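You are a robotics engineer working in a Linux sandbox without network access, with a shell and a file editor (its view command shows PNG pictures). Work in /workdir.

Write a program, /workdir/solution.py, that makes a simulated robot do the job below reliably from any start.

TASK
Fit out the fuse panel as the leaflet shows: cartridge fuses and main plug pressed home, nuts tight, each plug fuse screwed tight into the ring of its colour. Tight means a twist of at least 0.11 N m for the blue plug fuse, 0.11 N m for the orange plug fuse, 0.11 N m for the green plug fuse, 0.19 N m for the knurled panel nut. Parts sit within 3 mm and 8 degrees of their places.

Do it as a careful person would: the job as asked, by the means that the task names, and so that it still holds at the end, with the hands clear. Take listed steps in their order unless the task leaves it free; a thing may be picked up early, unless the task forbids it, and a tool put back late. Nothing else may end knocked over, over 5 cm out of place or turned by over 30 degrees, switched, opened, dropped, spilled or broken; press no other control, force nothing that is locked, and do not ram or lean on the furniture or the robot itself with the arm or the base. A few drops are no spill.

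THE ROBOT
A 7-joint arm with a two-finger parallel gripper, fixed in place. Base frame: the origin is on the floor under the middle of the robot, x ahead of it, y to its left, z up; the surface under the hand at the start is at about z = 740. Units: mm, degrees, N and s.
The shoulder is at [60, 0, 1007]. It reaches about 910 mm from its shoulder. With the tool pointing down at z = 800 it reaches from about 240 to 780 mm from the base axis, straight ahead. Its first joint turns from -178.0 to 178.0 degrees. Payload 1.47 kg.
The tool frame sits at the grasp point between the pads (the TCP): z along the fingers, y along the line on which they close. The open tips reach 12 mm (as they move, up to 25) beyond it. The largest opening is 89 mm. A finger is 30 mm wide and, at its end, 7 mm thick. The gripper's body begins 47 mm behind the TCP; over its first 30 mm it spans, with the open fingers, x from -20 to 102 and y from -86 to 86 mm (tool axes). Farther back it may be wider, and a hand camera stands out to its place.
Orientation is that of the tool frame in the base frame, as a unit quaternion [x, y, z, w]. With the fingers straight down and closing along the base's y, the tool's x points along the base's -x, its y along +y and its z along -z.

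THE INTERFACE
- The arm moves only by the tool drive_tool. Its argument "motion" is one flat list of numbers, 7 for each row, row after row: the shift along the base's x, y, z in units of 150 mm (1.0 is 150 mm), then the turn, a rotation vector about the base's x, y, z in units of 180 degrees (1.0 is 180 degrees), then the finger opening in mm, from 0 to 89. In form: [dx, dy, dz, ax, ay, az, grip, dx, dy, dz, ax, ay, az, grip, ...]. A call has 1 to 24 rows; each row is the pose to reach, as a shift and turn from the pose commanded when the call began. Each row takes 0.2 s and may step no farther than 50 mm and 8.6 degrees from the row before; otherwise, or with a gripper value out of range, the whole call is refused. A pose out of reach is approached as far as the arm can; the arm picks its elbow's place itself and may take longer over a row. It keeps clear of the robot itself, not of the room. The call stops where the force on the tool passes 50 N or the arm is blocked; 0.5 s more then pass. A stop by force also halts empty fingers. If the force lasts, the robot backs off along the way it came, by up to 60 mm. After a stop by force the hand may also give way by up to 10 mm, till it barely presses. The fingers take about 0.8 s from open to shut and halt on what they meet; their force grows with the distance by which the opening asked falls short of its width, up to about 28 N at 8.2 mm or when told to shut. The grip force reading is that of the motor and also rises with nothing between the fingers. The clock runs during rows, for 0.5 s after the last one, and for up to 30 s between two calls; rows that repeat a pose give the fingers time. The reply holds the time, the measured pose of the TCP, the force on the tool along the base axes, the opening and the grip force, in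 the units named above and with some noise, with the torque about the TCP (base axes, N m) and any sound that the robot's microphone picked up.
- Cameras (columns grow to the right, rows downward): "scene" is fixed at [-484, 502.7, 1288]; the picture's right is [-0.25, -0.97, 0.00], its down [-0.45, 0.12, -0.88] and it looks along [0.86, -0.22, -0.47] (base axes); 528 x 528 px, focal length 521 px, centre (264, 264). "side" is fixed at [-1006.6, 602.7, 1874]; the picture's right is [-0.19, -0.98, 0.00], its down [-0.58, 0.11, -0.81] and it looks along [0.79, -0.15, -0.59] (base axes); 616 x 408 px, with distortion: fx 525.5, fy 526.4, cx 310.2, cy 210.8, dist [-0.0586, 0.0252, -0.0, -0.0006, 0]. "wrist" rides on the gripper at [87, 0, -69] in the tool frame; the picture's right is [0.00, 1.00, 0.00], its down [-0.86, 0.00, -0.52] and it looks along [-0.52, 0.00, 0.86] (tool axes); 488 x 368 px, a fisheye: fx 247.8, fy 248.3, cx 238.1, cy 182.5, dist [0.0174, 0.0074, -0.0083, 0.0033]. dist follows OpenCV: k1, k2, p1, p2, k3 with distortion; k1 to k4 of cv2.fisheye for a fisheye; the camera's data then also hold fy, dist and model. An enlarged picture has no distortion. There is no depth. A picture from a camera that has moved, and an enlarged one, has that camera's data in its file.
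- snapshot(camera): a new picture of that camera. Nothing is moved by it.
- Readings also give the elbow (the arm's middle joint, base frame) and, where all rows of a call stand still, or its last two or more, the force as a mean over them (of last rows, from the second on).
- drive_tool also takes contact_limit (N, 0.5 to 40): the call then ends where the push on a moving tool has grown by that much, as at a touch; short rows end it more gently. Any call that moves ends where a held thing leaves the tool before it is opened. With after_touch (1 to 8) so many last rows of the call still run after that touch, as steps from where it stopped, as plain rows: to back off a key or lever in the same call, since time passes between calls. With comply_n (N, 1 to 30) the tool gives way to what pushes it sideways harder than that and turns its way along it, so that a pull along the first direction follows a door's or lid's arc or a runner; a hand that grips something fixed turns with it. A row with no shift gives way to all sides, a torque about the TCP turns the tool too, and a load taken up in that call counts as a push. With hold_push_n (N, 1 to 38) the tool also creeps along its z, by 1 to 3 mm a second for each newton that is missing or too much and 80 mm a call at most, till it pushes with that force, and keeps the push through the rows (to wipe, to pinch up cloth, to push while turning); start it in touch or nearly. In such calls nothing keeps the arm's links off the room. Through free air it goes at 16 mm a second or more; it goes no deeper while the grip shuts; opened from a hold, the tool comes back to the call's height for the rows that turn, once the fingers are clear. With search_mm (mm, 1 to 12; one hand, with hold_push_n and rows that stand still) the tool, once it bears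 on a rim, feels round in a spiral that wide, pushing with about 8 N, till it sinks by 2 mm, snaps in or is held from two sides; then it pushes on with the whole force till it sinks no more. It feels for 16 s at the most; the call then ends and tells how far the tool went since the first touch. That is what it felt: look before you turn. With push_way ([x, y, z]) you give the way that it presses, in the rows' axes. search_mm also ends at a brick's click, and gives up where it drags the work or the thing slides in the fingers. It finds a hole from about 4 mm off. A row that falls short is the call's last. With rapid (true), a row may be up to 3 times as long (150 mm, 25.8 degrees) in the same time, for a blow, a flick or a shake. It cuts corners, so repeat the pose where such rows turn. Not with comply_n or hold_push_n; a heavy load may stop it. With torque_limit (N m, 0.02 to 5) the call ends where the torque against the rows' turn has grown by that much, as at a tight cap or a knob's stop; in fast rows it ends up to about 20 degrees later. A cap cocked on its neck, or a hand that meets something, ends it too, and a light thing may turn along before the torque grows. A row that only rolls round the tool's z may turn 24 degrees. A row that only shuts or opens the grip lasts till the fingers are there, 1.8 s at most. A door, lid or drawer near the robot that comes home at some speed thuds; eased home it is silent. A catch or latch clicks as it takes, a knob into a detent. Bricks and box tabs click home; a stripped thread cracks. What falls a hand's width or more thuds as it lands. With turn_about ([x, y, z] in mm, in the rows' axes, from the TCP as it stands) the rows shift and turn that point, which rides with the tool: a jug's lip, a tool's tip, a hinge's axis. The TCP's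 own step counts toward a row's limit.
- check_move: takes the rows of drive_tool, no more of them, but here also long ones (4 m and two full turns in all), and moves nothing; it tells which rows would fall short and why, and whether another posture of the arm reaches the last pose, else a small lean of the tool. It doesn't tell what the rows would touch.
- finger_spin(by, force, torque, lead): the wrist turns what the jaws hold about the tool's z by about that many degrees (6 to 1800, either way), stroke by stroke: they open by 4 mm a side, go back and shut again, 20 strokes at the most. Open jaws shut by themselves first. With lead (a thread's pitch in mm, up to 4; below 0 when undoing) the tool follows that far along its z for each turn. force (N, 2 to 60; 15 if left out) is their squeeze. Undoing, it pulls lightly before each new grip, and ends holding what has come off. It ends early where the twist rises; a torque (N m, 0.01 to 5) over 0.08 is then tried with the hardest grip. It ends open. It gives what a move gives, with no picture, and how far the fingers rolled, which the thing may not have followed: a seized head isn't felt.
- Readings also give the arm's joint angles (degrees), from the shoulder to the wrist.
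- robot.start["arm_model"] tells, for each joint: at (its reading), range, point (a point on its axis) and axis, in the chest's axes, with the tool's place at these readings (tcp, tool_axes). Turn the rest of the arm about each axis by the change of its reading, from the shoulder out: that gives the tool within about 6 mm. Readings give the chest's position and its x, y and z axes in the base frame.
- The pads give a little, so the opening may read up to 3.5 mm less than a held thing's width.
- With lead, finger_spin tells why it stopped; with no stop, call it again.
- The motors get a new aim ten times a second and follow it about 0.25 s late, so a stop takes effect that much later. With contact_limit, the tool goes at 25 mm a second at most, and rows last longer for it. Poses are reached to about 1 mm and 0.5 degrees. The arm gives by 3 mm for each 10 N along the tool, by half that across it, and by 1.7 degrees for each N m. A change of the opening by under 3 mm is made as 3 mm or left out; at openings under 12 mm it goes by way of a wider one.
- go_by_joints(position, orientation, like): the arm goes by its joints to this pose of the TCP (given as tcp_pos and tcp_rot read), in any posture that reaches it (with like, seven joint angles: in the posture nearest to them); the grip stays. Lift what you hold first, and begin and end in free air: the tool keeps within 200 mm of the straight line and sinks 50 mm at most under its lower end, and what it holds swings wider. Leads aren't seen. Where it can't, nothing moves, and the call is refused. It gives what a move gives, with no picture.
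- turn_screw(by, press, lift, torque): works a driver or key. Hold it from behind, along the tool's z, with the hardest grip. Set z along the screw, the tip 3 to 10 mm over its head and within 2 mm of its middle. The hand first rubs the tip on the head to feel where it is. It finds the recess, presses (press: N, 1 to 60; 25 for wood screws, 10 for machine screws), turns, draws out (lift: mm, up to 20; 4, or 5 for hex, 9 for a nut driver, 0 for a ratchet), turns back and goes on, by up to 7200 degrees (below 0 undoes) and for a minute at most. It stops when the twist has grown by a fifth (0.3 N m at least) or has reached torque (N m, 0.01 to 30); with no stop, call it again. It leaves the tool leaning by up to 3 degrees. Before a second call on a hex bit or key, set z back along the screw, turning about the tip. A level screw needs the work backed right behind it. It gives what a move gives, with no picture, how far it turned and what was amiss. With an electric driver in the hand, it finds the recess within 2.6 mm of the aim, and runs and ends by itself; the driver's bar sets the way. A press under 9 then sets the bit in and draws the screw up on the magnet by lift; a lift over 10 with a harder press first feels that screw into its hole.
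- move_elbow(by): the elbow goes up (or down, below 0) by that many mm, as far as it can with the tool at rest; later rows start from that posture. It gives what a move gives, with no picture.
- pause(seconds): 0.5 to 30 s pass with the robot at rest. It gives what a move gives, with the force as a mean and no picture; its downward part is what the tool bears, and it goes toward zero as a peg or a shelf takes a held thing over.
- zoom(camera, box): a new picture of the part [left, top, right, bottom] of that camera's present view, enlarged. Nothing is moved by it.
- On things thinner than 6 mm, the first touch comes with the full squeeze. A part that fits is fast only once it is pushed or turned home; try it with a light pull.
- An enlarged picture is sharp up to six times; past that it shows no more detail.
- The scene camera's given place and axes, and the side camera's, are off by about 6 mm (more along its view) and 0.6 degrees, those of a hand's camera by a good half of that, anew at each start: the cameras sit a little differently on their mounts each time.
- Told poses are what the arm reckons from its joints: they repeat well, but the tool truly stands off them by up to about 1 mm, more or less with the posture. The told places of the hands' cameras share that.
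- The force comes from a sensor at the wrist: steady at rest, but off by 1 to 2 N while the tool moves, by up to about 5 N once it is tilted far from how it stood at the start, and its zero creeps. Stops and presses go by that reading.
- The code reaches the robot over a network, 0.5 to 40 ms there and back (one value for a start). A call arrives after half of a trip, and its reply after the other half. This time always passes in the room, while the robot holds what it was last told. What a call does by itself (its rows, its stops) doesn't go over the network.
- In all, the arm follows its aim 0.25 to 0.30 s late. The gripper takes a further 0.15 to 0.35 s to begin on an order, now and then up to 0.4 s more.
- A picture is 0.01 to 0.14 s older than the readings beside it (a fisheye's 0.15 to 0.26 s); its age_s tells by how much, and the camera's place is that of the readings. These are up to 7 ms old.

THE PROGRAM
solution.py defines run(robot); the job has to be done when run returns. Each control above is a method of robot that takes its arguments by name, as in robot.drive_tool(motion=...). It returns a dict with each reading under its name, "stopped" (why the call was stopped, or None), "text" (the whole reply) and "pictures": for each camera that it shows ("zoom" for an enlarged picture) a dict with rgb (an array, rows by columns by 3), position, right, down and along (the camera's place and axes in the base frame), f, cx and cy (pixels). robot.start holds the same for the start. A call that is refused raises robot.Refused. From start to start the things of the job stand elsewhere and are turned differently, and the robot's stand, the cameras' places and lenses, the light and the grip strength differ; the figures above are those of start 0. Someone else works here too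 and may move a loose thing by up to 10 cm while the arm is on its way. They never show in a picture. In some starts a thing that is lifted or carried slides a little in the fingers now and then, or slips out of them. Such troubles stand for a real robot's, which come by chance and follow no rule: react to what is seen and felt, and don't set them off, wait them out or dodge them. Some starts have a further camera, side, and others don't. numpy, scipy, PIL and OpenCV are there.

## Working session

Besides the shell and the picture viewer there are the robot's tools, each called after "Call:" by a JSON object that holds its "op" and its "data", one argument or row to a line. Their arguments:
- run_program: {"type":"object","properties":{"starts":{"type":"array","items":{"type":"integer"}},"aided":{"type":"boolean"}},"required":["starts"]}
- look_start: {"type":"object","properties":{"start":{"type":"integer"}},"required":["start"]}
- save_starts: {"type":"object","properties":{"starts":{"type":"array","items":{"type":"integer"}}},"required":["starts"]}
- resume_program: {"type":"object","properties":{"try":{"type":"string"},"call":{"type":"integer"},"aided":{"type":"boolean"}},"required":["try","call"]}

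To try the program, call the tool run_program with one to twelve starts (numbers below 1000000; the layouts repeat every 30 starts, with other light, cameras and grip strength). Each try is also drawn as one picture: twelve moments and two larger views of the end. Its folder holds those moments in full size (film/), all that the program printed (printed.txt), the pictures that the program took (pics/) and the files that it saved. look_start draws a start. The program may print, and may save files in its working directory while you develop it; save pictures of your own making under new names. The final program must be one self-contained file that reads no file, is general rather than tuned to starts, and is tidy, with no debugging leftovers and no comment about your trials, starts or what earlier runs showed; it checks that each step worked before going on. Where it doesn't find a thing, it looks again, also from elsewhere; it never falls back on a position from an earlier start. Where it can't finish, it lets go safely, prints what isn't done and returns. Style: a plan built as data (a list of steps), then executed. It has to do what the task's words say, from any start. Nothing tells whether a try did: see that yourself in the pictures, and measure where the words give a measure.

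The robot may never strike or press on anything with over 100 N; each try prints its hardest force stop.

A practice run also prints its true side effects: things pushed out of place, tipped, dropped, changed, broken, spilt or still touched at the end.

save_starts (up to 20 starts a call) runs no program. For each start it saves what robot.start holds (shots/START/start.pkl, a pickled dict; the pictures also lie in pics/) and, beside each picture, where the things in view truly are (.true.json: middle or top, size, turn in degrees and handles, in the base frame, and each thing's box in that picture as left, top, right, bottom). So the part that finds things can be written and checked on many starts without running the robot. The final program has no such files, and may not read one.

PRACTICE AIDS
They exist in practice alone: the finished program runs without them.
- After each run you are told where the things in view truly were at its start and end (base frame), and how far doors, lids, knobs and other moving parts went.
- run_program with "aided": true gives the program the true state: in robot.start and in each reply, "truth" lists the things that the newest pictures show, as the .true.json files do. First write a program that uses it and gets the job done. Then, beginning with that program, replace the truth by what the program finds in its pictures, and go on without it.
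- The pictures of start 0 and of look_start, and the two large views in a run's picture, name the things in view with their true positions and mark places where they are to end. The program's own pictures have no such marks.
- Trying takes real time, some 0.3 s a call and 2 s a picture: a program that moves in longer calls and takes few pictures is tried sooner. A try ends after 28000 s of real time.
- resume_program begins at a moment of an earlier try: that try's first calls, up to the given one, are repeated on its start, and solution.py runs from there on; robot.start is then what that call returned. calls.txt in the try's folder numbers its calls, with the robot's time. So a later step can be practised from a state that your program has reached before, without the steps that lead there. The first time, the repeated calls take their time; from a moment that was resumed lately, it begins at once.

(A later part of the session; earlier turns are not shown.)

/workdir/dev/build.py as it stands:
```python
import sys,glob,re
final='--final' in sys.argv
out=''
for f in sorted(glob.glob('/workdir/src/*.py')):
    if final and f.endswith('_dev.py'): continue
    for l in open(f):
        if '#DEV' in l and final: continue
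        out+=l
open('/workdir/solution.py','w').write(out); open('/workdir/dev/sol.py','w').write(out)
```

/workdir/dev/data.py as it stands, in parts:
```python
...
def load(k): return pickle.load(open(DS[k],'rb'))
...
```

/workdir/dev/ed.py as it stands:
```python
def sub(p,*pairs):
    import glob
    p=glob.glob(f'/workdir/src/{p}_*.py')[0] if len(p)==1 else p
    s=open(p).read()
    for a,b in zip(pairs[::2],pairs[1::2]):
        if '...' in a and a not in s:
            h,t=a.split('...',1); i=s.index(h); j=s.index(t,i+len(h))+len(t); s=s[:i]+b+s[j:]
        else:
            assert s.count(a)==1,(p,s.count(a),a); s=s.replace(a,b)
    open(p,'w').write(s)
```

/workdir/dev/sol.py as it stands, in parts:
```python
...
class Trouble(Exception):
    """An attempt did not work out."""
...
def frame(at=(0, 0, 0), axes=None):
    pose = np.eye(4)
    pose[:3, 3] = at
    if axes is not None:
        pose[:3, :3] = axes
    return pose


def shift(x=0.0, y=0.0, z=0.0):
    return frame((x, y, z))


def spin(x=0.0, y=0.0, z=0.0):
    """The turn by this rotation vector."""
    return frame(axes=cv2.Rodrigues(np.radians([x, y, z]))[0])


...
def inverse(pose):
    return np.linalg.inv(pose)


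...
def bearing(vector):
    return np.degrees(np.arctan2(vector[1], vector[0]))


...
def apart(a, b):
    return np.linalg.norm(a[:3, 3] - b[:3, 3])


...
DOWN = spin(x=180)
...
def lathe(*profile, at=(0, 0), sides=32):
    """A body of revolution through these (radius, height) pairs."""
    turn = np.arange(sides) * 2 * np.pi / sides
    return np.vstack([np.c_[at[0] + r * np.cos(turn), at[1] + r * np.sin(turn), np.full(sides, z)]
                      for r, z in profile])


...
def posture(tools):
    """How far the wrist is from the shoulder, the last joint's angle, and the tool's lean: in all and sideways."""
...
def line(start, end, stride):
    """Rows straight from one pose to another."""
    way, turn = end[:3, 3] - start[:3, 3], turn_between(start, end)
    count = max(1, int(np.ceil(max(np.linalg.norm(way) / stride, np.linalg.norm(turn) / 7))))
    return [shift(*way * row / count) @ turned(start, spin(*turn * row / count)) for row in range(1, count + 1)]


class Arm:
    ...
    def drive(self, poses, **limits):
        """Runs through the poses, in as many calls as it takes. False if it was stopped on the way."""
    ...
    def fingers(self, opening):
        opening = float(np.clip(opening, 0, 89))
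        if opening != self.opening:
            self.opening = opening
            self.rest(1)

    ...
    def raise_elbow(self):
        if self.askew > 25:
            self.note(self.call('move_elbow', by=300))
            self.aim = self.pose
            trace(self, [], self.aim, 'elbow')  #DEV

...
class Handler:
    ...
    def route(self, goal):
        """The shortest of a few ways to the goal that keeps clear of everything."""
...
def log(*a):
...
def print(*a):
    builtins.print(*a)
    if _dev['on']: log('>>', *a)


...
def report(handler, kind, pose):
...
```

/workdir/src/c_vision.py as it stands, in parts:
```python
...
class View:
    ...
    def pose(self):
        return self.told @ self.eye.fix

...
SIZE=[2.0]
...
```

```bash
cd /workdir && cat > /tmp/e.py <<'E'
import sys; sys.path.insert(0,'/workdir/dev')
from ed import sub
sub('c',"""A small stacked part
    may also seem a little larger or smaller than it is, so that its size says little of its distance.""","""In a single view a small
    part may also seem 2 % larger or smaller than it is, so that its size says little of its distance.""",
"(*spread, SIZE[0] if stacked else 0.001)","(*spread, 2 if stacked and len(views) == 1 else 0.001)","SIZE=[2.0]\n","")
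sub('b',"(12.2, 6), (11.6, 7.3))),\n    ('polish', lathe((11.7, 7.2)))","(12.2, 6), (11.9, 7.3))),\n    ('polish', lathe((12.05, 6.5)))",
"lathe((21.5, -7), (21.5, 1.3), (20, 2.8))","lathe((21.25, -7), (21.25, 0.8), (19.75, 2.3))","(-5.9, 5.9), (2.8, 20.5)","(-5.9, 5.9), (3.3, 20.5)")
sub('g',"""        found = []
        for pitches, spread in (([0], (2, 0.7, 1, 1.5, 4, 2)), (range(-40, 41, 10), (5, 1, 5, 3, 15, 4))):""",
"""        level, found = spin(z=bearing(arm.pose[:3, 1]) - 90), []
        for pitches, spread in (([0], (0.8, 0.7, 3, 1.5, 4, 2)), (range(-40, 41, 10), (2, 1, 5, 3, 15, 4))):""",
"[view], 12, spread, arm.pose)","[view], 12, spread, level)")
sub('h',"""        start, rows = frame(before[:3, 3], arm.aim[:3, :3]), []...**limits)
""","""        start = frame(before[:3, 3], arm.aim[:3, :3])
        if posture(start)[2] < 1.2:
            axis = frame(axis[:3, 3], (start @ DOWN)[:3, :3])
        else:
            stride = min(stride, 8)
        count = max(1, int(np.ceil(degrees / stride)))
        arm.drive([axis @ shift(z=-pitch * turn / 360) @ spin(z=-turn) @ inverse(axis) @ start
                   for turn in np.arange(1, count + 1) * degrees / count], **limits)
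""")
sub('z',"""    fitter.arm.call = spy
""","""    fitter.arm.call = spy
    drops = json.load(open('/workdir/dev/drops.json')).get(','.join(f'{v:.0f}' for v in fitter.arm.robot.start['tcp_pos']), []) if os.path.exists('/workdir/dev/drops.json') else []
    log('drops', drops, os.getcwd())
    insert, travel, now = fitter.insert, fitter.travel, {}

    def spy_insert(step):
        now['title'] = step.title
        return insert(step)

    def spy_travel(goal, rest=1):
        title, arm = now.pop('title', None), fitter.arm
        hit = [d for d in drops if d[0] == title]
        if not hit: return travel(goal, rest)
        drops.remove(hit[0]); arm.raise_elbow(); rows = fitter.route(goal)
        run = np.r_[0, np.cumsum([apart(a, b) for a, b in zip(rows, rows[1:])])]
        left = [np.hypot(*(r - goal)[:2, 3]) for r in rows]
        n = next(i for i, d in enumerate(left) if d <= hit[0][1])
        share = (left[n - 1] - hit[0][1]) / max(left[n - 1] - left[n], 1e-6) if n else 1
        part = line(rows[n - 1], rows[n], 2) if n else [rows[0]]
        arm.drive(rows[:n] + [part[min(len(part) - 1, int(share * len(part)))]] * 2)
        log('TEST DROP', report(fitter, fitter.load.kind, arm.pose @ fitter.load.held))
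        arm.fingers(arm.width + 12); arm.fingers(0)
        raise Trouble('test drop')
    fitter.insert, fitter.travel = spy_insert, spy_travel
""","import builtins, pickle, time, os","import builtins, pickle, time, os, json")
E
python3 /tmp/e.py; python3 dev/build.py; cat > dev/drops.py <<'E'
# drops.py '{"14":[["nut 1",40],...]}' : practice only; lets the dev build open its fingers this far (mm) before the seat
import sys,json,pickle,glob
D=json.loads(sys.argv[1]); out={}
for k,v in D.items():
    s=pickle.load(open(f'/workdir/shots/{k}/start.pkl','rb')); out[','.join(f'{x:.0f}' for x in s['tcp_pos'])]=v
json.dump(out,open('/workdir/dev/drops.json','w')); print(out)
E
ls shots; python3 - <<'E'
import pickle
for k in range(20):
    try: print(k,pickle.load(open(f'/workdir/shots/{k}/start.pkl','rb'))['tcp_pos'],end='; ')
    except Exception as e: print(k,e)
E
```

```text
0
1
10
11
12
13
14
15
16
17
18
19
2
3
4
5
6
7
8
9
0 [410.1, 260.5, 1086.5]; 1 [464.3, -264.4, 987.7]; 2 [462.7, 7.2, 1054.8]; 3 [195.2, 365.7, 1088.6]; 4 [532.7, -36.8, 1008.3]; 5 [-12.8, 446.7, 1090.1]; 6 [508.8, -9.0, 1017.1]; 7 [354.0, 103.8, 1092.9]; 8 [292.2, 254.0, 1005.3]; 9 [215.9, 423.6, 1034.9]; 10 [275.7, 331.9, 1006.5]; 11 [427.7, 84.5, 1021.1]; 12 [29.6, 372.0, 1073.5]; 13 [453.2, 281.7, 1001.2]; 14 [433.3, 311.7, 1012.7]; 15 [33.5, 431.1, 1090.5]; 16 [391.6, 12.1, 1084.2]; 17 [456.8, -73.7, 1016.0]; 18 [186.8, 401.3, 1024.5]; 19 [143.6, 417.0, 1013.6]; 
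```

```bash
cd /workdir && python3 dev/drops.py '{"14":[["cartridge fuse 1",30],["nut 1",25],["plug fuse 1",40],["main plug",50]],"15":[["cover",30],["nut 2",60],["plug fuse 4",25]],"16":[["cover",90],["plug fuse 3",60],["main plug",15]],"17":[["cartridge fuse 2",15],["nut 2",20],["plug fuse 2",12]],"18":[["cover",8],["nut 1",8],["plug fuse 1",90]],"19":[["cartridge fuse 2",50],["plug fuse 2",70],["main plug",100]]}' >/dev/null; cd dev; timeout 500 python3 mock.py 0 -v 2>&1 | grep -e '^start' -e Error -e File -e ': the' -e refused -e J7 -e OUT | head
```

```text
start 0 robot 877 calls 459 pics 92 cpu 34
```

Call:
{"op": "run_program", "data": {
  "starts": [14,15,16,17,18,19],
  "aided": true
}}

```text
start 14: the program ran to its end; ended at 445 s after 273 calls; force stops 0; side effects: none; picture: runs/015_start14/film.png
truly, at the start (base frame, mm): panel cover middle [274.0, 289.0, 751.0], turned -51.0 degrees; cartridge fuse middle [142.0, 524.0, 761.0], turned -45.0 degrees; cartridge fuse middle [176.0, 558.0, 761.0], turned -45.0 degrees; knurled panel nut middle [304.0, 609.0, 747.0], turned -158.0 degrees; knurled panel nut middle [120.0, 652.0, 747.0], turned 90.0 degrees; blue plug fuse middle [397.0, 97.0, 758.0], turned 169.0 degrees; orange plug fuse middle [549.0, 61.0, 758.0], turned 163.0 degrees; green plug fuse middle [580.0, 306.0, 758.0], turned -69.0 degrees; blue plug fuse middle [665.0, 382.0, 758.0], turned -36.0 degrees; main plug middle [74.0, 425.0, 762.0], turned -71.0 degrees; fuse panel middle [392.0, 421.0, 763.0], turned -45.0 degrees; drilled fuse block middle [516.0, 191.0, 751.0], turned -45.0 degrees; fuse panel leaflet middle [474.0, 639.0, 873.0], turned -47.0 degrees; fuse parts board middle [163.0,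 544.0, 752.0], turned -45.0 degrees
truly, at the end (base frame, mm): panel cover middle [274.0, 289.0, 751.0], turned -51.0 degrees; cartridge fuse middle [342.0, 508.0, 763.0], turned -45.0 degrees; cartridge fuse middle [309.0, 509.0, 764.0], turned -84.0 degrees; knurled panel nut middle [304.0, 609.0, 747.0], turned -158.0 degrees; knurled panel nut middle [120.0, 652.0, 747.0], turned 90.0 degrees; blue plug fuse middle [397.0, 97.0, 758.0], turned 169.0 degrees; orange plug fuse middle [549.0, 61.0, 758.0], turned 163.0 degrees; green plug fuse middle [580.0, 306.0, 758.0], turned -69.0 degrees; blue plug fuse middle [665.0, 382.0, 758.0], turned -36.0 degrees; main plug middle [74.0, 425.0, 762.0], turned -71.0 degrees; fuse panel middle [392.0, 421.0, 763.0], turned -45.0 degrees; fuse parts board middle [163.0, 544.0, 752.0], turned -45.0 degrees; drilled fuse block middle [516.0, 191.0, 751.0], turned -45.0 degrees; fuse panel leaflet middle [474.0, 639.0, 873.0], turned -47.0 degrees
truly, parts that move: green mailer right inner wall turns from 90 (shut) to 0 (open) degrees: -0 at the start, -0 to -0 on the way, -0 at the end; green mailer right wall top turns from 90 (shut) to 0 (open) degrees: -0 at the start, -0 to -0 on the way, -0 at the end; green mailer right outer wall turns from 90 (shut) to 0 (open) degrees: -0 at the start, -0 to -0 on the way, -0 at the end; green mailer right back ear turns from 90 (shut) to 0 (open) degrees: 0 at the start, 0 to 0 on the way, 0 at the end; green mailer right front ear turns from 90 (shut) to 0 (open) degrees: -0 at the start, -0 to -0 on the way, -0 at the end
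cartridge fuse 1: test drop
done: cartridge fuse 1
cartridge fuse 2: the cartridge fuse cannot be gripped where it lies
cartridge fuse 2: the cartridge fuse cannot be gripped where it lies
cartridge fuse 2: the cartridge fuse cannot be gripped where it lies
cartridge fuse 2: the cartridge fuse cannot be gripped where it lies
cartridge fuse 2: the cartridge fuse cannot be gripped where it lies
cartridge fuse 2: the cartridge fuse cannot be gripped where it lies
cartridge fuse 2: the cartridge fuse cannot be gripped where it lies
not done: cartridge fuse 2, cover, nut 1, nut 2, plug fuse 1, plug fuse 2, plug fuse 3, plug fuse 4, main plug

start 15: the program ran to its end; ended at 302 s after 207 calls; force stops 0; side effects: none; picture: runs/015_start15/film.png
truly, at the start (base frame, mm): panel cover middle [336.0, 380.0, 751.0], turned -48.0 degrees; cartridge fuse middle [187.0, 574.0, 761.0], turned -43.0 degrees; cartridge fuse middle [219.0, 610.0, 761.0], turned -43.0 degrees; knurled panel nut middle [78.0, 674.0, 747.0], turned 101.0 degrees; knurled panel nut middle [221.0, 682.0, 755.0], turned -117.0 degrees; blue plug fuse middle [522.0, 177.0, 758.0], turned 127.0 degrees; orange plug fuse middle [462.0, 226.0, 758.0], turned -1.0 degrees; green plug fuse middle [638.0, 358.0, 758.0], turned 115.0 degrees; blue plug fuse middle [558.0, 73.0, 758.0], turned 43.0 degrees; main plug middle [100.0, 551.0, 770.0], turned -19.0 degrees; fuse parts board middle [207.0, 596.0, 752.0], turned -43.0 degrees
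truly, at the end (base frame, mm): panel cover middle [440.0, 470.0, 792.0], turned -46.0 degrees; cartridge fuse middle [413.0, 579.0, 763.0], turned -45.0 degrees; cartridge fuse middle [376.0, 542.0, 763.0], turned 135.0 degrees; knurled panel nut middle [78.0, 674.0, 747.0], turned 101.0 degrees; knurled panel nut middle [222.0, 683.0, 755.0], turned -117.0 degrees; blue plug fuse middle [522.0, 177.0, 758.0], turned 127.0 degrees; orange plug fuse middle [462.0, 226.0, 758.0], turned -1.0 degrees; green plug fuse middle [638.0, 358.0, 758.0], turned 115.0 degrees; blue plug fuse middle [558.0, 73.0, 758.0], turned 43.0 degrees; main plug middle [101.0, 552.0, 770.0], turned -19.0 degrees; fuse panel middle [463.0, 491.0, 763.0], turned -45.0 degrees; fuse parts board middle [208.0, 597.0, 752.0], turned -43.0 degrees; drilled fuse block middle [587.0, 262.0, 751.0], turned -45.0 degrees; fuse panel leaflet middle [665.0, 624.0, 873.0], turned -32.0 degrees
truly, parts that move: green mailer right inner wall turns from 90 (shut) to 0 (open) degrees: -0 at the start, -0 to -0 on the way, -0 at the end; green mailer right wall top turns from 90 (shut) to 0 (open) degrees: -0 at the start, -0 to -0 on the way, -0 at the end; green mailer right outer wall turns from 90 (shut) to 0 (open) degrees: -0 at the start, -0 to -0 on the way, -0 at the end; green mailer right back ear turns from 90 (shut) to 0 (open) degrees: 0 at the start, 0 to 0 on the way, 0 at the end; green mailer right front ear turns from 90 (shut) to 0 (open) degrees: -0 at the start, -0 to -0 on the way, -0 at the end
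done: cartridge fuse 1
done: cartridge fuse 2
cover: test drop
cover: the panel is not to be seen
cover: the panel is not to be seen
cover: the panel is not to be seen
cover: the panel is not to be seen
cover: the panel is not to be seen
cover: the panel is not to be seen
not done: cover, nut 1, nut 2, plug fuse 1, plug fuse 2, plug fuse 3, plug fuse 4, main plug

start 16: the program ran to its end; ended at 950 s after 623 calls; force stops 0; side effects: none; picture: runs/015_start16/film.png
truly, at the start (base frame, mm): panel cover middle [418.0, 224.0, 751.0], turned -43.0 degrees; cartridge fuse middle [271.0, 425.0, 761.0], turned -44.0 degrees; cartridge fuse middle [304.0, 460.0, 761.0], turned -44.0 degrees; knurled panel nut middle [259.0, 488.0, 755.0], turned -60.0 degrees; knurled panel nut middle [205.0, 430.0, 755.0], turned -10.0 degrees; blue plug fuse middle [617.0, 3.0, 758.0], turned 40.0 degrees; orange plug fuse middle [681.0, 205.0, 759.0], turned 52.0 degrees; green plug fuse middle [739.0, 100.0, 759.0], turned 126.0 degrees; blue plug fuse middle [745.0, 300.0, 758.0], turned -28.0 degrees; main plug middle [248.0, 574.0, 762.0], turned -152.0 degrees; drilled fuse block middle [658.0, 120.0, 751.0], turned -45.0 degrees
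truly, at the end (base frame, mm): panel cover middle [534.0, 348.0, 785.0], turned -45.0 degrees; cartridge fuse middle [448.0, 399.0, 763.0], turned 135.0 degrees; cartridge fuse middle [485.0, 435.0, 763.0], turned -45.0 degrees; knurled panel nut middle [621.0, 236.0, 787.0], turned 120.0 degrees; knurled panel nut middle [438.0, 446.0, 784.0], turned 130.0 degrees; blue plug fuse middle [617.0, 3.0, 758.0], turned 40.0 degrees; orange plug fuse middle [681.0, 205.0, 759.0], turned 52.0 degrees; green plug fuse middle [739.0, 100.0, 759.0], turned 126.0 degrees; blue plug fuse middle [745.0, 300.0, 758.0], turned -28.0 degrees; main plug middle [248.0, 574.0, 762.0], turned -152.0 degrees; fuse panel middle [534.0, 348.0, 763.0], turned -45.0 degrees; fuse parts board middle [291.0, 446.0, 752.0], turned -44.0 degrees; drilled fuse block middle [658.0, 120.0, 751.0], turned -45.0 degrees; fuse panel leaflet middle [618.0, 591.0, 873.0], turned -35.0 degrees
truly, parts that move: green mailer right inner wall turns from 90 (shut) to 0 (open) degrees: -0 at the start, -0 to -0 on the way, -0 at the end; green mailer right wall top turns from 90 (shut) to 0 (open) degrees: -0 at the start, -0 to -0 on the way, -0 at the end; green mailer right outer wall turns from 90 (shut) to 0 (open) degrees: -0 at the start, -0 to -0 on the way, -0 at the end; green mailer right front ear turns from 90 (shut) to 0 (open) degrees: -0 at the start, -0 to -0 on the way, -0 at the end; green mailer right back ear turns from 90 (shut) to 0 (open) degrees: 0 at the start, 0 to 0 on the way, 0 at the end; green mailer right lid wing turns from 90 (shut) to 0 (open) degrees: 0 at the start, 0 to 0 on the way, 0 at the end
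done: cartridge fuse 1
done: cartridge fuse 2
cover: the fingers met something
cover: test drop
done: cover
done: nut 1
nut 2: the nut has slipped out
nut 2: the nut is not where it was seen
nut 2: the nut is not where it was seen
nut 2: the nut is not where it was seen
nut 2: the nut is not where it was seen
nut 2: the nut is not where it was seen
nut 2: the nut is not where it was seen
not done: nut 2, plug fuse 1, plug fuse 2, plug fuse 3, plug fuse 4, main plug

start 17: the program ran to its end; ended at 769 s after 459 calls; force stops 0; side effects: none; picture: runs/015_start17/film.png
truly, at the start (base frame, mm): panel cover middle [430.0, 226.0, 751.0], turned -40.0 degrees; cartridge fuse middle [284.0, 453.0, 761.0], turned -45.0 degrees; cartridge fuse middle [317.0, 487.0, 761.0], turned -45.0 degrees; knurled panel nut middle [149.0, 466.0, 747.0], turned 55.0 degrees; knurled panel nut middle [187.0, 513.0, 747.0], turned -157.0 degrees; blue plug fuse middle [726.0, 35.0, 758.0], turned 134.0 degrees; orange plug fuse middle [608.0, -54.0, 758.0], turned -55.0 degrees; green plug fuse middle [852.0, 193.0, 758.0], turned 73.0 degrees; blue plug fuse middle [581.0, 37.0, 758.0], turned 112.0 degrees; main plug middle [242.0, 324.0, 762.0], turned 101.0 degrees; drilled fuse block middle [658.0, 120.0, 751.0], turned -45.0 degrees
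truly, at the end (base frame, mm): panel cover middle [534.0, 351.0, 785.0], turned -45.0 degrees; cartridge fuse middle [446.0, 401.0, 763.0], turned 135.0 degrees; cartridge fuse middle [483.0, 437.0, 763.0], turned -45.0 degrees; knurled panel nut middle [437.0, 447.0, 784.0], turned -151.0 degrees; knurled panel nut middle [611.0, 251.0, 785.0], turned 178.0 degrees; blue plug fuse middle [726.0, 35.0, 758.0], turned 134.0 degrees; orange plug fuse middle [608.0, -54.0, 758.0], turned -55.0 degrees; green plug fuse middle [852.0, 193.0, 758.0], turned 73.0 degrees; blue plug fuse middle [581.0, 37.0, 758.0], turned 112.0 degrees; main plug middle [242.0, 324.0, 762.0], turned 101.0 degrees; fuse panel middle [534.0, 350.0, 763.0], turned -45.0 degrees; fuse parts board middle [304.0, 474.0, 752.0], turned -45.0 degrees; drilled fuse block middle [658.0, 120.0, 751.0], turned -45.0 degrees; fuse panel leaflet middle [743.0, 465.0, 873.0], turned -60.0 degrees
truly, parts that move: green mailer right inner wall turns from 90 (shut) to 0 (open) degrees: -0 at the start, -0 to -0 on the way, -0 at the end; green mailer right wall top turns from 90 (shut) to 0 (open) degrees: -0 at the start, -0 to -0 on the way, -0 at the end; green mailer right outer wall turns from 90 (shut) to 0 (open) degrees: -0 at the start, -0 to -0 on the way, -0 at the end; green mailer right front ear turns from 90 (shut) to 0 (open) degrees: -0 at the start, -0 to -0 on the way, -0 at the end; green mailer right back ear turns from 90 (shut) to 0 (open) degrees: 0 at the start, 0 to 0 on the way, 0 at the end; green mailer right lid wing turns from 90 (shut) to 0 (open) degrees: 0 at the start, 0 to 0 on the way, 0 at the end
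done: cartridge fuse 1
cartridge fuse 2: test drop
done: cartridge fuse 2
done: cover
done: nut 1
nut 2: test drop
nut 2: the nut is not where it was seen
nut 2: the nut is not where it was seen
nut 2: the nut is not where it was seen
nut 2: the nut is not where it was seen
nut 2: the nut is not where it was seen
nut 2: the nut is not where it was seen
not done: nut 2, plug fuse 1, plug fuse 2, plug fuse 3, plug fuse 4, main plug

start 18: the program ran to its end; ended at 296 s after 200 calls; force stops 0; side effects: none; picture: runs/015_start18/film.png
truly, at the start (base frame, mm): panel cover middle [412.0, 377.0, 751.0], turned -40.0 degrees; cartridge fuse middle [284.0, 595.0, 761.0], turned -45.0 degrees; cartridge fuse middle [317.0, 629.0, 761.0], turned -45.0 degrees; knurled panel nut middle [265.0, 716.0, 747.0], turned -29.0 degrees; knurled panel nut middle [147.0, 671.0, 747.0], turned 139.0 degrees; blue plug fuse middle [573.0, 116.0, 758.0], turned 41.0 degrees; orange plug fuse middle [612.0, 159.0, 758.0], turned 168.0 degrees; green plug fuse middle [661.0, 107.0, 758.0], turned -140.0 degrees; blue plug fuse middle [566.0, 206.0, 758.0], turned -100.0 degrees; main plug middle [184.0, 624.0, 762.0], turned 179.0 degrees; fuse parts board middle [304.0, 615.0, 752.0], turned -45.0 degrees
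truly, at the end (base frame, mm): panel cover middle [526.0, 485.0, 796.0], turned -45.0 degrees; cartridge fuse middle [483.0, 579.0, 763.0], turned -45.0 degrees; cartridge fuse middle [447.0, 542.0, 763.0], turned 135.0 degrees; knurled panel nut middle [265.0, 716.0, 747.0], turned -29.0 degrees; knurled panel nut middle [147.0, 671.0, 747.0], turned 139.0 degrees; blue plug fuse middle [573.0, 116.0, 758.0], turned 41.0 degrees; orange plug fuse middle [612.0, 159.0, 758.0], turned 168.0 degrees; green plug fuse middle [661.0, 107.0, 758.0], turned -140.0 degrees; blue plug fuse middle [566.0, 206.0, 758.0], turned -100.0 degrees; main plug middle [184.0, 624.0, 762.0], turned 179.0 degrees; fuse panel middle [534.0, 491.0, 763.0], turned -45.0 degrees; fuse parts board middle [305.0, 616.0, 752.0], turned -45.0 degrees; drilled fuse block middle [658.0, 262.0, 751.0], turned -45.0 degrees; fuse panel leaflet middle [657.0, 677.0, 873.0], turned -53.0 degrees
truly, parts that move: green mailer right inner wall turns from 90 (shut) to 0 (open) degrees: -0 at the start, -0 to -0 on the way, -0 at the end; green mailer right wall top turns from 90 (shut) to 0 (open) degrees: -0 at the start, -0 to -0 on the way, -0 at the end; green mailer right outer wall turns from 90 (shut) to 0 (open) degrees: -0 at the start, -0 to -0 on the way, -0 at the end; green mailer right front ear turns from 90 (shut) to 0 (open) degrees: -0 at the start, -0 to -0 on the way, -0 at the end; green mailer right back ear turns from 90 (shut) to 0 (open) degrees: 0 at the start, 0 to 0 on the way, 0 at the end
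done: cartridge fuse 1
done: cartridge fuse 2
cover: test drop
cover: the panel is not to be seen
cover: the panel is not to be seen
cover: the panel is not to be seen
cover: the panel is not to be seen
cover: the panel is not to be seen
cover: the panel is not to be seen
not done: cover, nut 1, nut 2, plug fuse 1, plug fuse 2, plug fuse 3, plug fuse 4, main plug

start 19: the program ran to its end; ended at 1447 s after 900 calls; force stops 0; side effects: none; picture: runs/015_start19/film.png
truly, at the start (base frame, mm): panel cover middle [364.0, 372.0, 751.0], turned -43.0 degrees; cartridge fuse middle [228.0, 596.0, 761.0], turned -44.0 degrees; cartridge fuse middle [261.0, 630.0, 761.0], turned -44.0 degrees; knurled panel nut middle [134.0, 486.0, 747.0], turned 55.0 degrees; knurled panel nut middle [162.0, 704.0, 747.0], turned -59.0 degrees; blue plug fuse middle [670.0, 403.0, 758.0], turned -130.0 degrees; orange plug fuse middle [532.0, 117.0, 758.0], turned 126.0 degrees; green plug fuse middle [677.0, 272.0, 758.0], turned -24.0 degrees; blue plug fuse middle [490.0, 170.0, 758.0], turned -61.0 degrees; main plug middle [106.0, 666.0, 762.0], turned 119.0 degrees; fuse parts board middle [248.0, 617.0, 752.0], turned -44.0 degrees; fuse panel middle [463.0, 491.0, 763.0], turned -45.0 degrees
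truly, at the end (base frame, mm): panel cover middle [463.0, 492.0, 785.0], turned -45.0 degrees; cartridge fuse middle [412.0, 579.0, 763.0], turned -45.0 degrees; cartridge fuse middle [376.0, 542.0, 763.0], turned -45.0 degrees; knurled panel nut middle [366.0, 588.0, 784.0], turned 42.0 degrees; knurled panel nut middle [560.0, 395.0, 784.0], turned 24.0 degrees; blue plug fuse middle [504.0, 405.0, 775.0], turned -158.0 degrees; orange plug fuse middle [549.0, 450.0, 775.0], turned -40.0 degrees; green plug fuse middle [465.0, 444.0, 775.0], turned -37.0 degrees; blue plug fuse middle [510.0, 489.0, 775.0], turned -95.0 degrees; main plug middle [106.0, 666.0, 762.0], turned 119.0 degrees; fuse panel middle [463.0, 492.0, 763.0], turned -45.0 degrees; fuse parts board middle [249.0, 618.0, 752.0], turned -44.0 degrees; drilled fuse block middle [576.0, 258.0, 751.0], turned -45.0 degrees; fuse panel leaflet middle [519.0, 736.0, 873.0], turned -36.0 degrees
truly, parts that move: green mailer right inner wall turns from 90 (shut) to 0 (open) degrees: -0 at the start, -0 to -0 on the way, -0 at the end; green mailer right wall top turns from 90 (shut) to 0 (open) degrees: -0 at the start, -0 to -0 on the way, -0 at the end; green mailer right outer wall turns from 90 (shut) to 0 (open) degrees: -0 at the start, -0 to -0 on the way, -0 at the end; green mailer right front ear turns from 90 (shut) to 0 (open) degrees: -0 at the start, -0 to -0 on the way, -0 at the end; green mailer right back ear turns from 90 (shut) to 0 (open) degrees: 0 at the start, 0 to 0 on the way, 0 at the end; green mailer right lid wing turns from 90 (shut) to 0 (open) degrees: 0 at the start, 0 to 0 on the way, 0 at the end; green mailer lid turns from 90 (shut) to 0 (open) degrees: -0 at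 the start, -0 to -0 on the way, -0 at the end
done: cartridge fuse 1
cartridge fuse 2: test drop
done: cartridge fuse 2
cover: the arm did not get there (stopped in row 4: the held thing left the tool; the commanded pose is now the measured one)
done: cover
done: nut 1
nut 2: the nut did not come up
done: nut 2
done: plug fuse 1
plug fuse 2: test drop
done: plug fuse 2
done: plug fuse 3
done: plug fuse 4
main plug: the main plug has moved
main plug: the main plug has moved
main plug: the main plug has moved
main plug: the main plug has moved
main plug: the main plug has moved
main plug: the main plug has moved
main plug: the main plug has moved
not done: main plug
```

```bash
cd /workdir; ls; ls src dev; wc -l src/*.py; ls -d tries/* 2>/dev/null | tail -20; cat dev/drops.json
```

```text
dev
mont.py
pics
runs
shots
solution.py
src
start0
dev:
allmock.sh
build.py
c1.py
cal.pkl
data.py
dims.py
drops.json
drops.py
e1.py
e2.py
e3.py
e4.py
e5.py
e6.py
e7.py
ed.py
g1.py
g2.py
g3.py
g4.py
k1.py
k10.py
k11.py
k2.py
k3.py
k4.py
k5.py
k6.py
k7.py
k8.py
k9.py
lg.sh
mlib.py
mock.py
pr.sh
quiet.py
s1.py
s2.py
s3.py
s4.py
sol.py
stats.py
t1.py
t2.py
t3.py
t4.py
tile.py
tr.sh
v1.py
v2.py
v3.py
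v4.py
vlib.py
x1.npy
x2.npy
xlib.py

src:
a_geometry.py
b_shapes.py
c_vision.py
d_parts.py
e_motion.py
f_bench.py
g_handling.py
h_fitting.py
z_dev.py
   94 src/a_geometry.py
  157 src/b_shapes.py
  387 src/c_vision.py
  130 src/d_parts.py
  262 src/e_motion.py
  158 src/f_bench.py
  431 src/g_handling.py
  308 src/h_fitting.py
  106 src/z_dev.py
 2033 total
{"433,312,1013": [["cartridge fuse 1", 30], ["nut 1", 25], ["plug fuse 1", 40], ["main plug", 50]], "34,431,1090": [["cover", 30], ["nut 2", 60], ["plug fuse 4", 25]], "392,12,1084": [["cover", 90], ["plug fuse 3", 60], ["main plug", 15]], "457,-74,1016": [["cartridge fuse 2", 15], ["nut 2", 20], ["plug fuse 2", 12]], "187,401,1024": [["cover", 8], ["nut 1", 8], ["plug fuse 1", 90]], "144,417,1014": [["cartridge fuse 2", 50], ["plug fuse 2", 70], ["main plug", 100]]}
```

```bash
cd /workdir; cat dev/lg.sh dev/tr.sh; python3 dev/stats.py 015
```

```text
#!/bin/bash
# lg.sh RUN [from] [to] : compact log
awk -F/ -v a=${2:-0} -v b=${3:-99999} '$1>=a && $1<=b' /workdir/runs/$1/log.txt | grep -v -e sightings -e ' board ' -e ' block ' -e ' carton ' -e 'as much as' -e 'follow panel 0.[5-9]' -e 'follow panel 1' -e ' hover 0.[6-9]' -e ' hover 1' -e '>> done' -e ' wall ' | sed -e 's/stopped in row.*/STOP/' -e 's#^\([0-9]*\)/[0-9]*#\1#' -e 's/  */ /g' -e 's/\[ /[/g' -e 's/ \]/]/g' | awk '/stroke/{n++; if(n>1 && $0~/None/) next} /=====/{n=0} $2=="twist"{tw=tw" "$3; next} {if(tw!=""){print "   tw" substr(tw,1,150); tw=""} print}' | cut -c1-${4:-170}
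#!/bin/bash
# tr.sh RUN from to : compact trace
awk -v a=$2 -v b=$3 '{t=$1; sub(/\/.*/,"",t); if(t+0>0) T=t+0} T>=a && T<=b' /workdir/runs/$1/trace.txt | grep -v -e cam-reading -e sightings -e '  ! ' | sed -e "s/\"stopped in row \([0-9]*\)[^\"]*\"/STOP\1/" -e "s/'stops so far[^']*'//" -e "s/'mean force[^']*'//" -e 's/  */ /g' -e 's/\[ /[/g' -e 's/ \]/]/g' -e 's/\[\]//' -e "s/'contact_limit'/c/" -e "s/'torque_limit'/t/" -e 's/, / /g' | cut -c1-${4:-190}
015_start14 t 445/527 strokes 0 maxF 0.0 insp q [0. 0. 0.]
  tw 
  felt 5.5
  sits max [0.87 0.34 0.33]
015_start15 t 302/376 strokes 0 maxF 0.0 insp q [0.82 0.84]
  tw 
  felt 6.0 | 5.7
  sits max [0.71 0.35 0.19]
015_start16 t 950/1223 strokes 9 maxF 3.1 insp q [0.15 0.15 0.15]
  tw n1 n8 0.25 max0.28
  felt 6.2 | 5.9 | -0.3 | 7.1 | 7.6 7.8 7.7 8.0 8.5 9.3 9.6 11.7 11.0 13.7 13.4 11.1 10.8 8.4 8.5 8.8 9.0 10.3 10.9 11.3 12.7 14.3 12.8
  sits max [1.19 0.61 0.64]
015_start17 t 769/941 strokes 9 maxF 3.6 insp q [0.12 0.12 0.12]
  tw n1 n7 0.27 max0.31
  felt 5.3 | 5.9 | -0.3 | 8.4 7.0
  sits max [1.05 0.74 1.24]
015_start18 t 296/362 strokes 0 maxF 0.0 insp q [0.63 0.87]
  tw 
  felt 6.7 | 6.2
  sits max [0.52 0.46 0.19]
015_start19 t 1447/1842 strokes 28 maxF 4.2 insp q [0. 0. 0.]
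  tw n1 n10 0.26 max0.30 | n2 n7 0.25 max0.31 | p1 n4 0.18 max0.19 | p2 n4 0.17 max0.18 | p3 n3 0.17 max0.17 | p4 n4 0.17 max0.18
  felt 5.5 | 6.1 | -0.1 | 7.0 | 7.0 | 5.2 | 13.1 6.0 | 4.9 | 5.1
  sits max [1.68 0.84 0.8 ]
```

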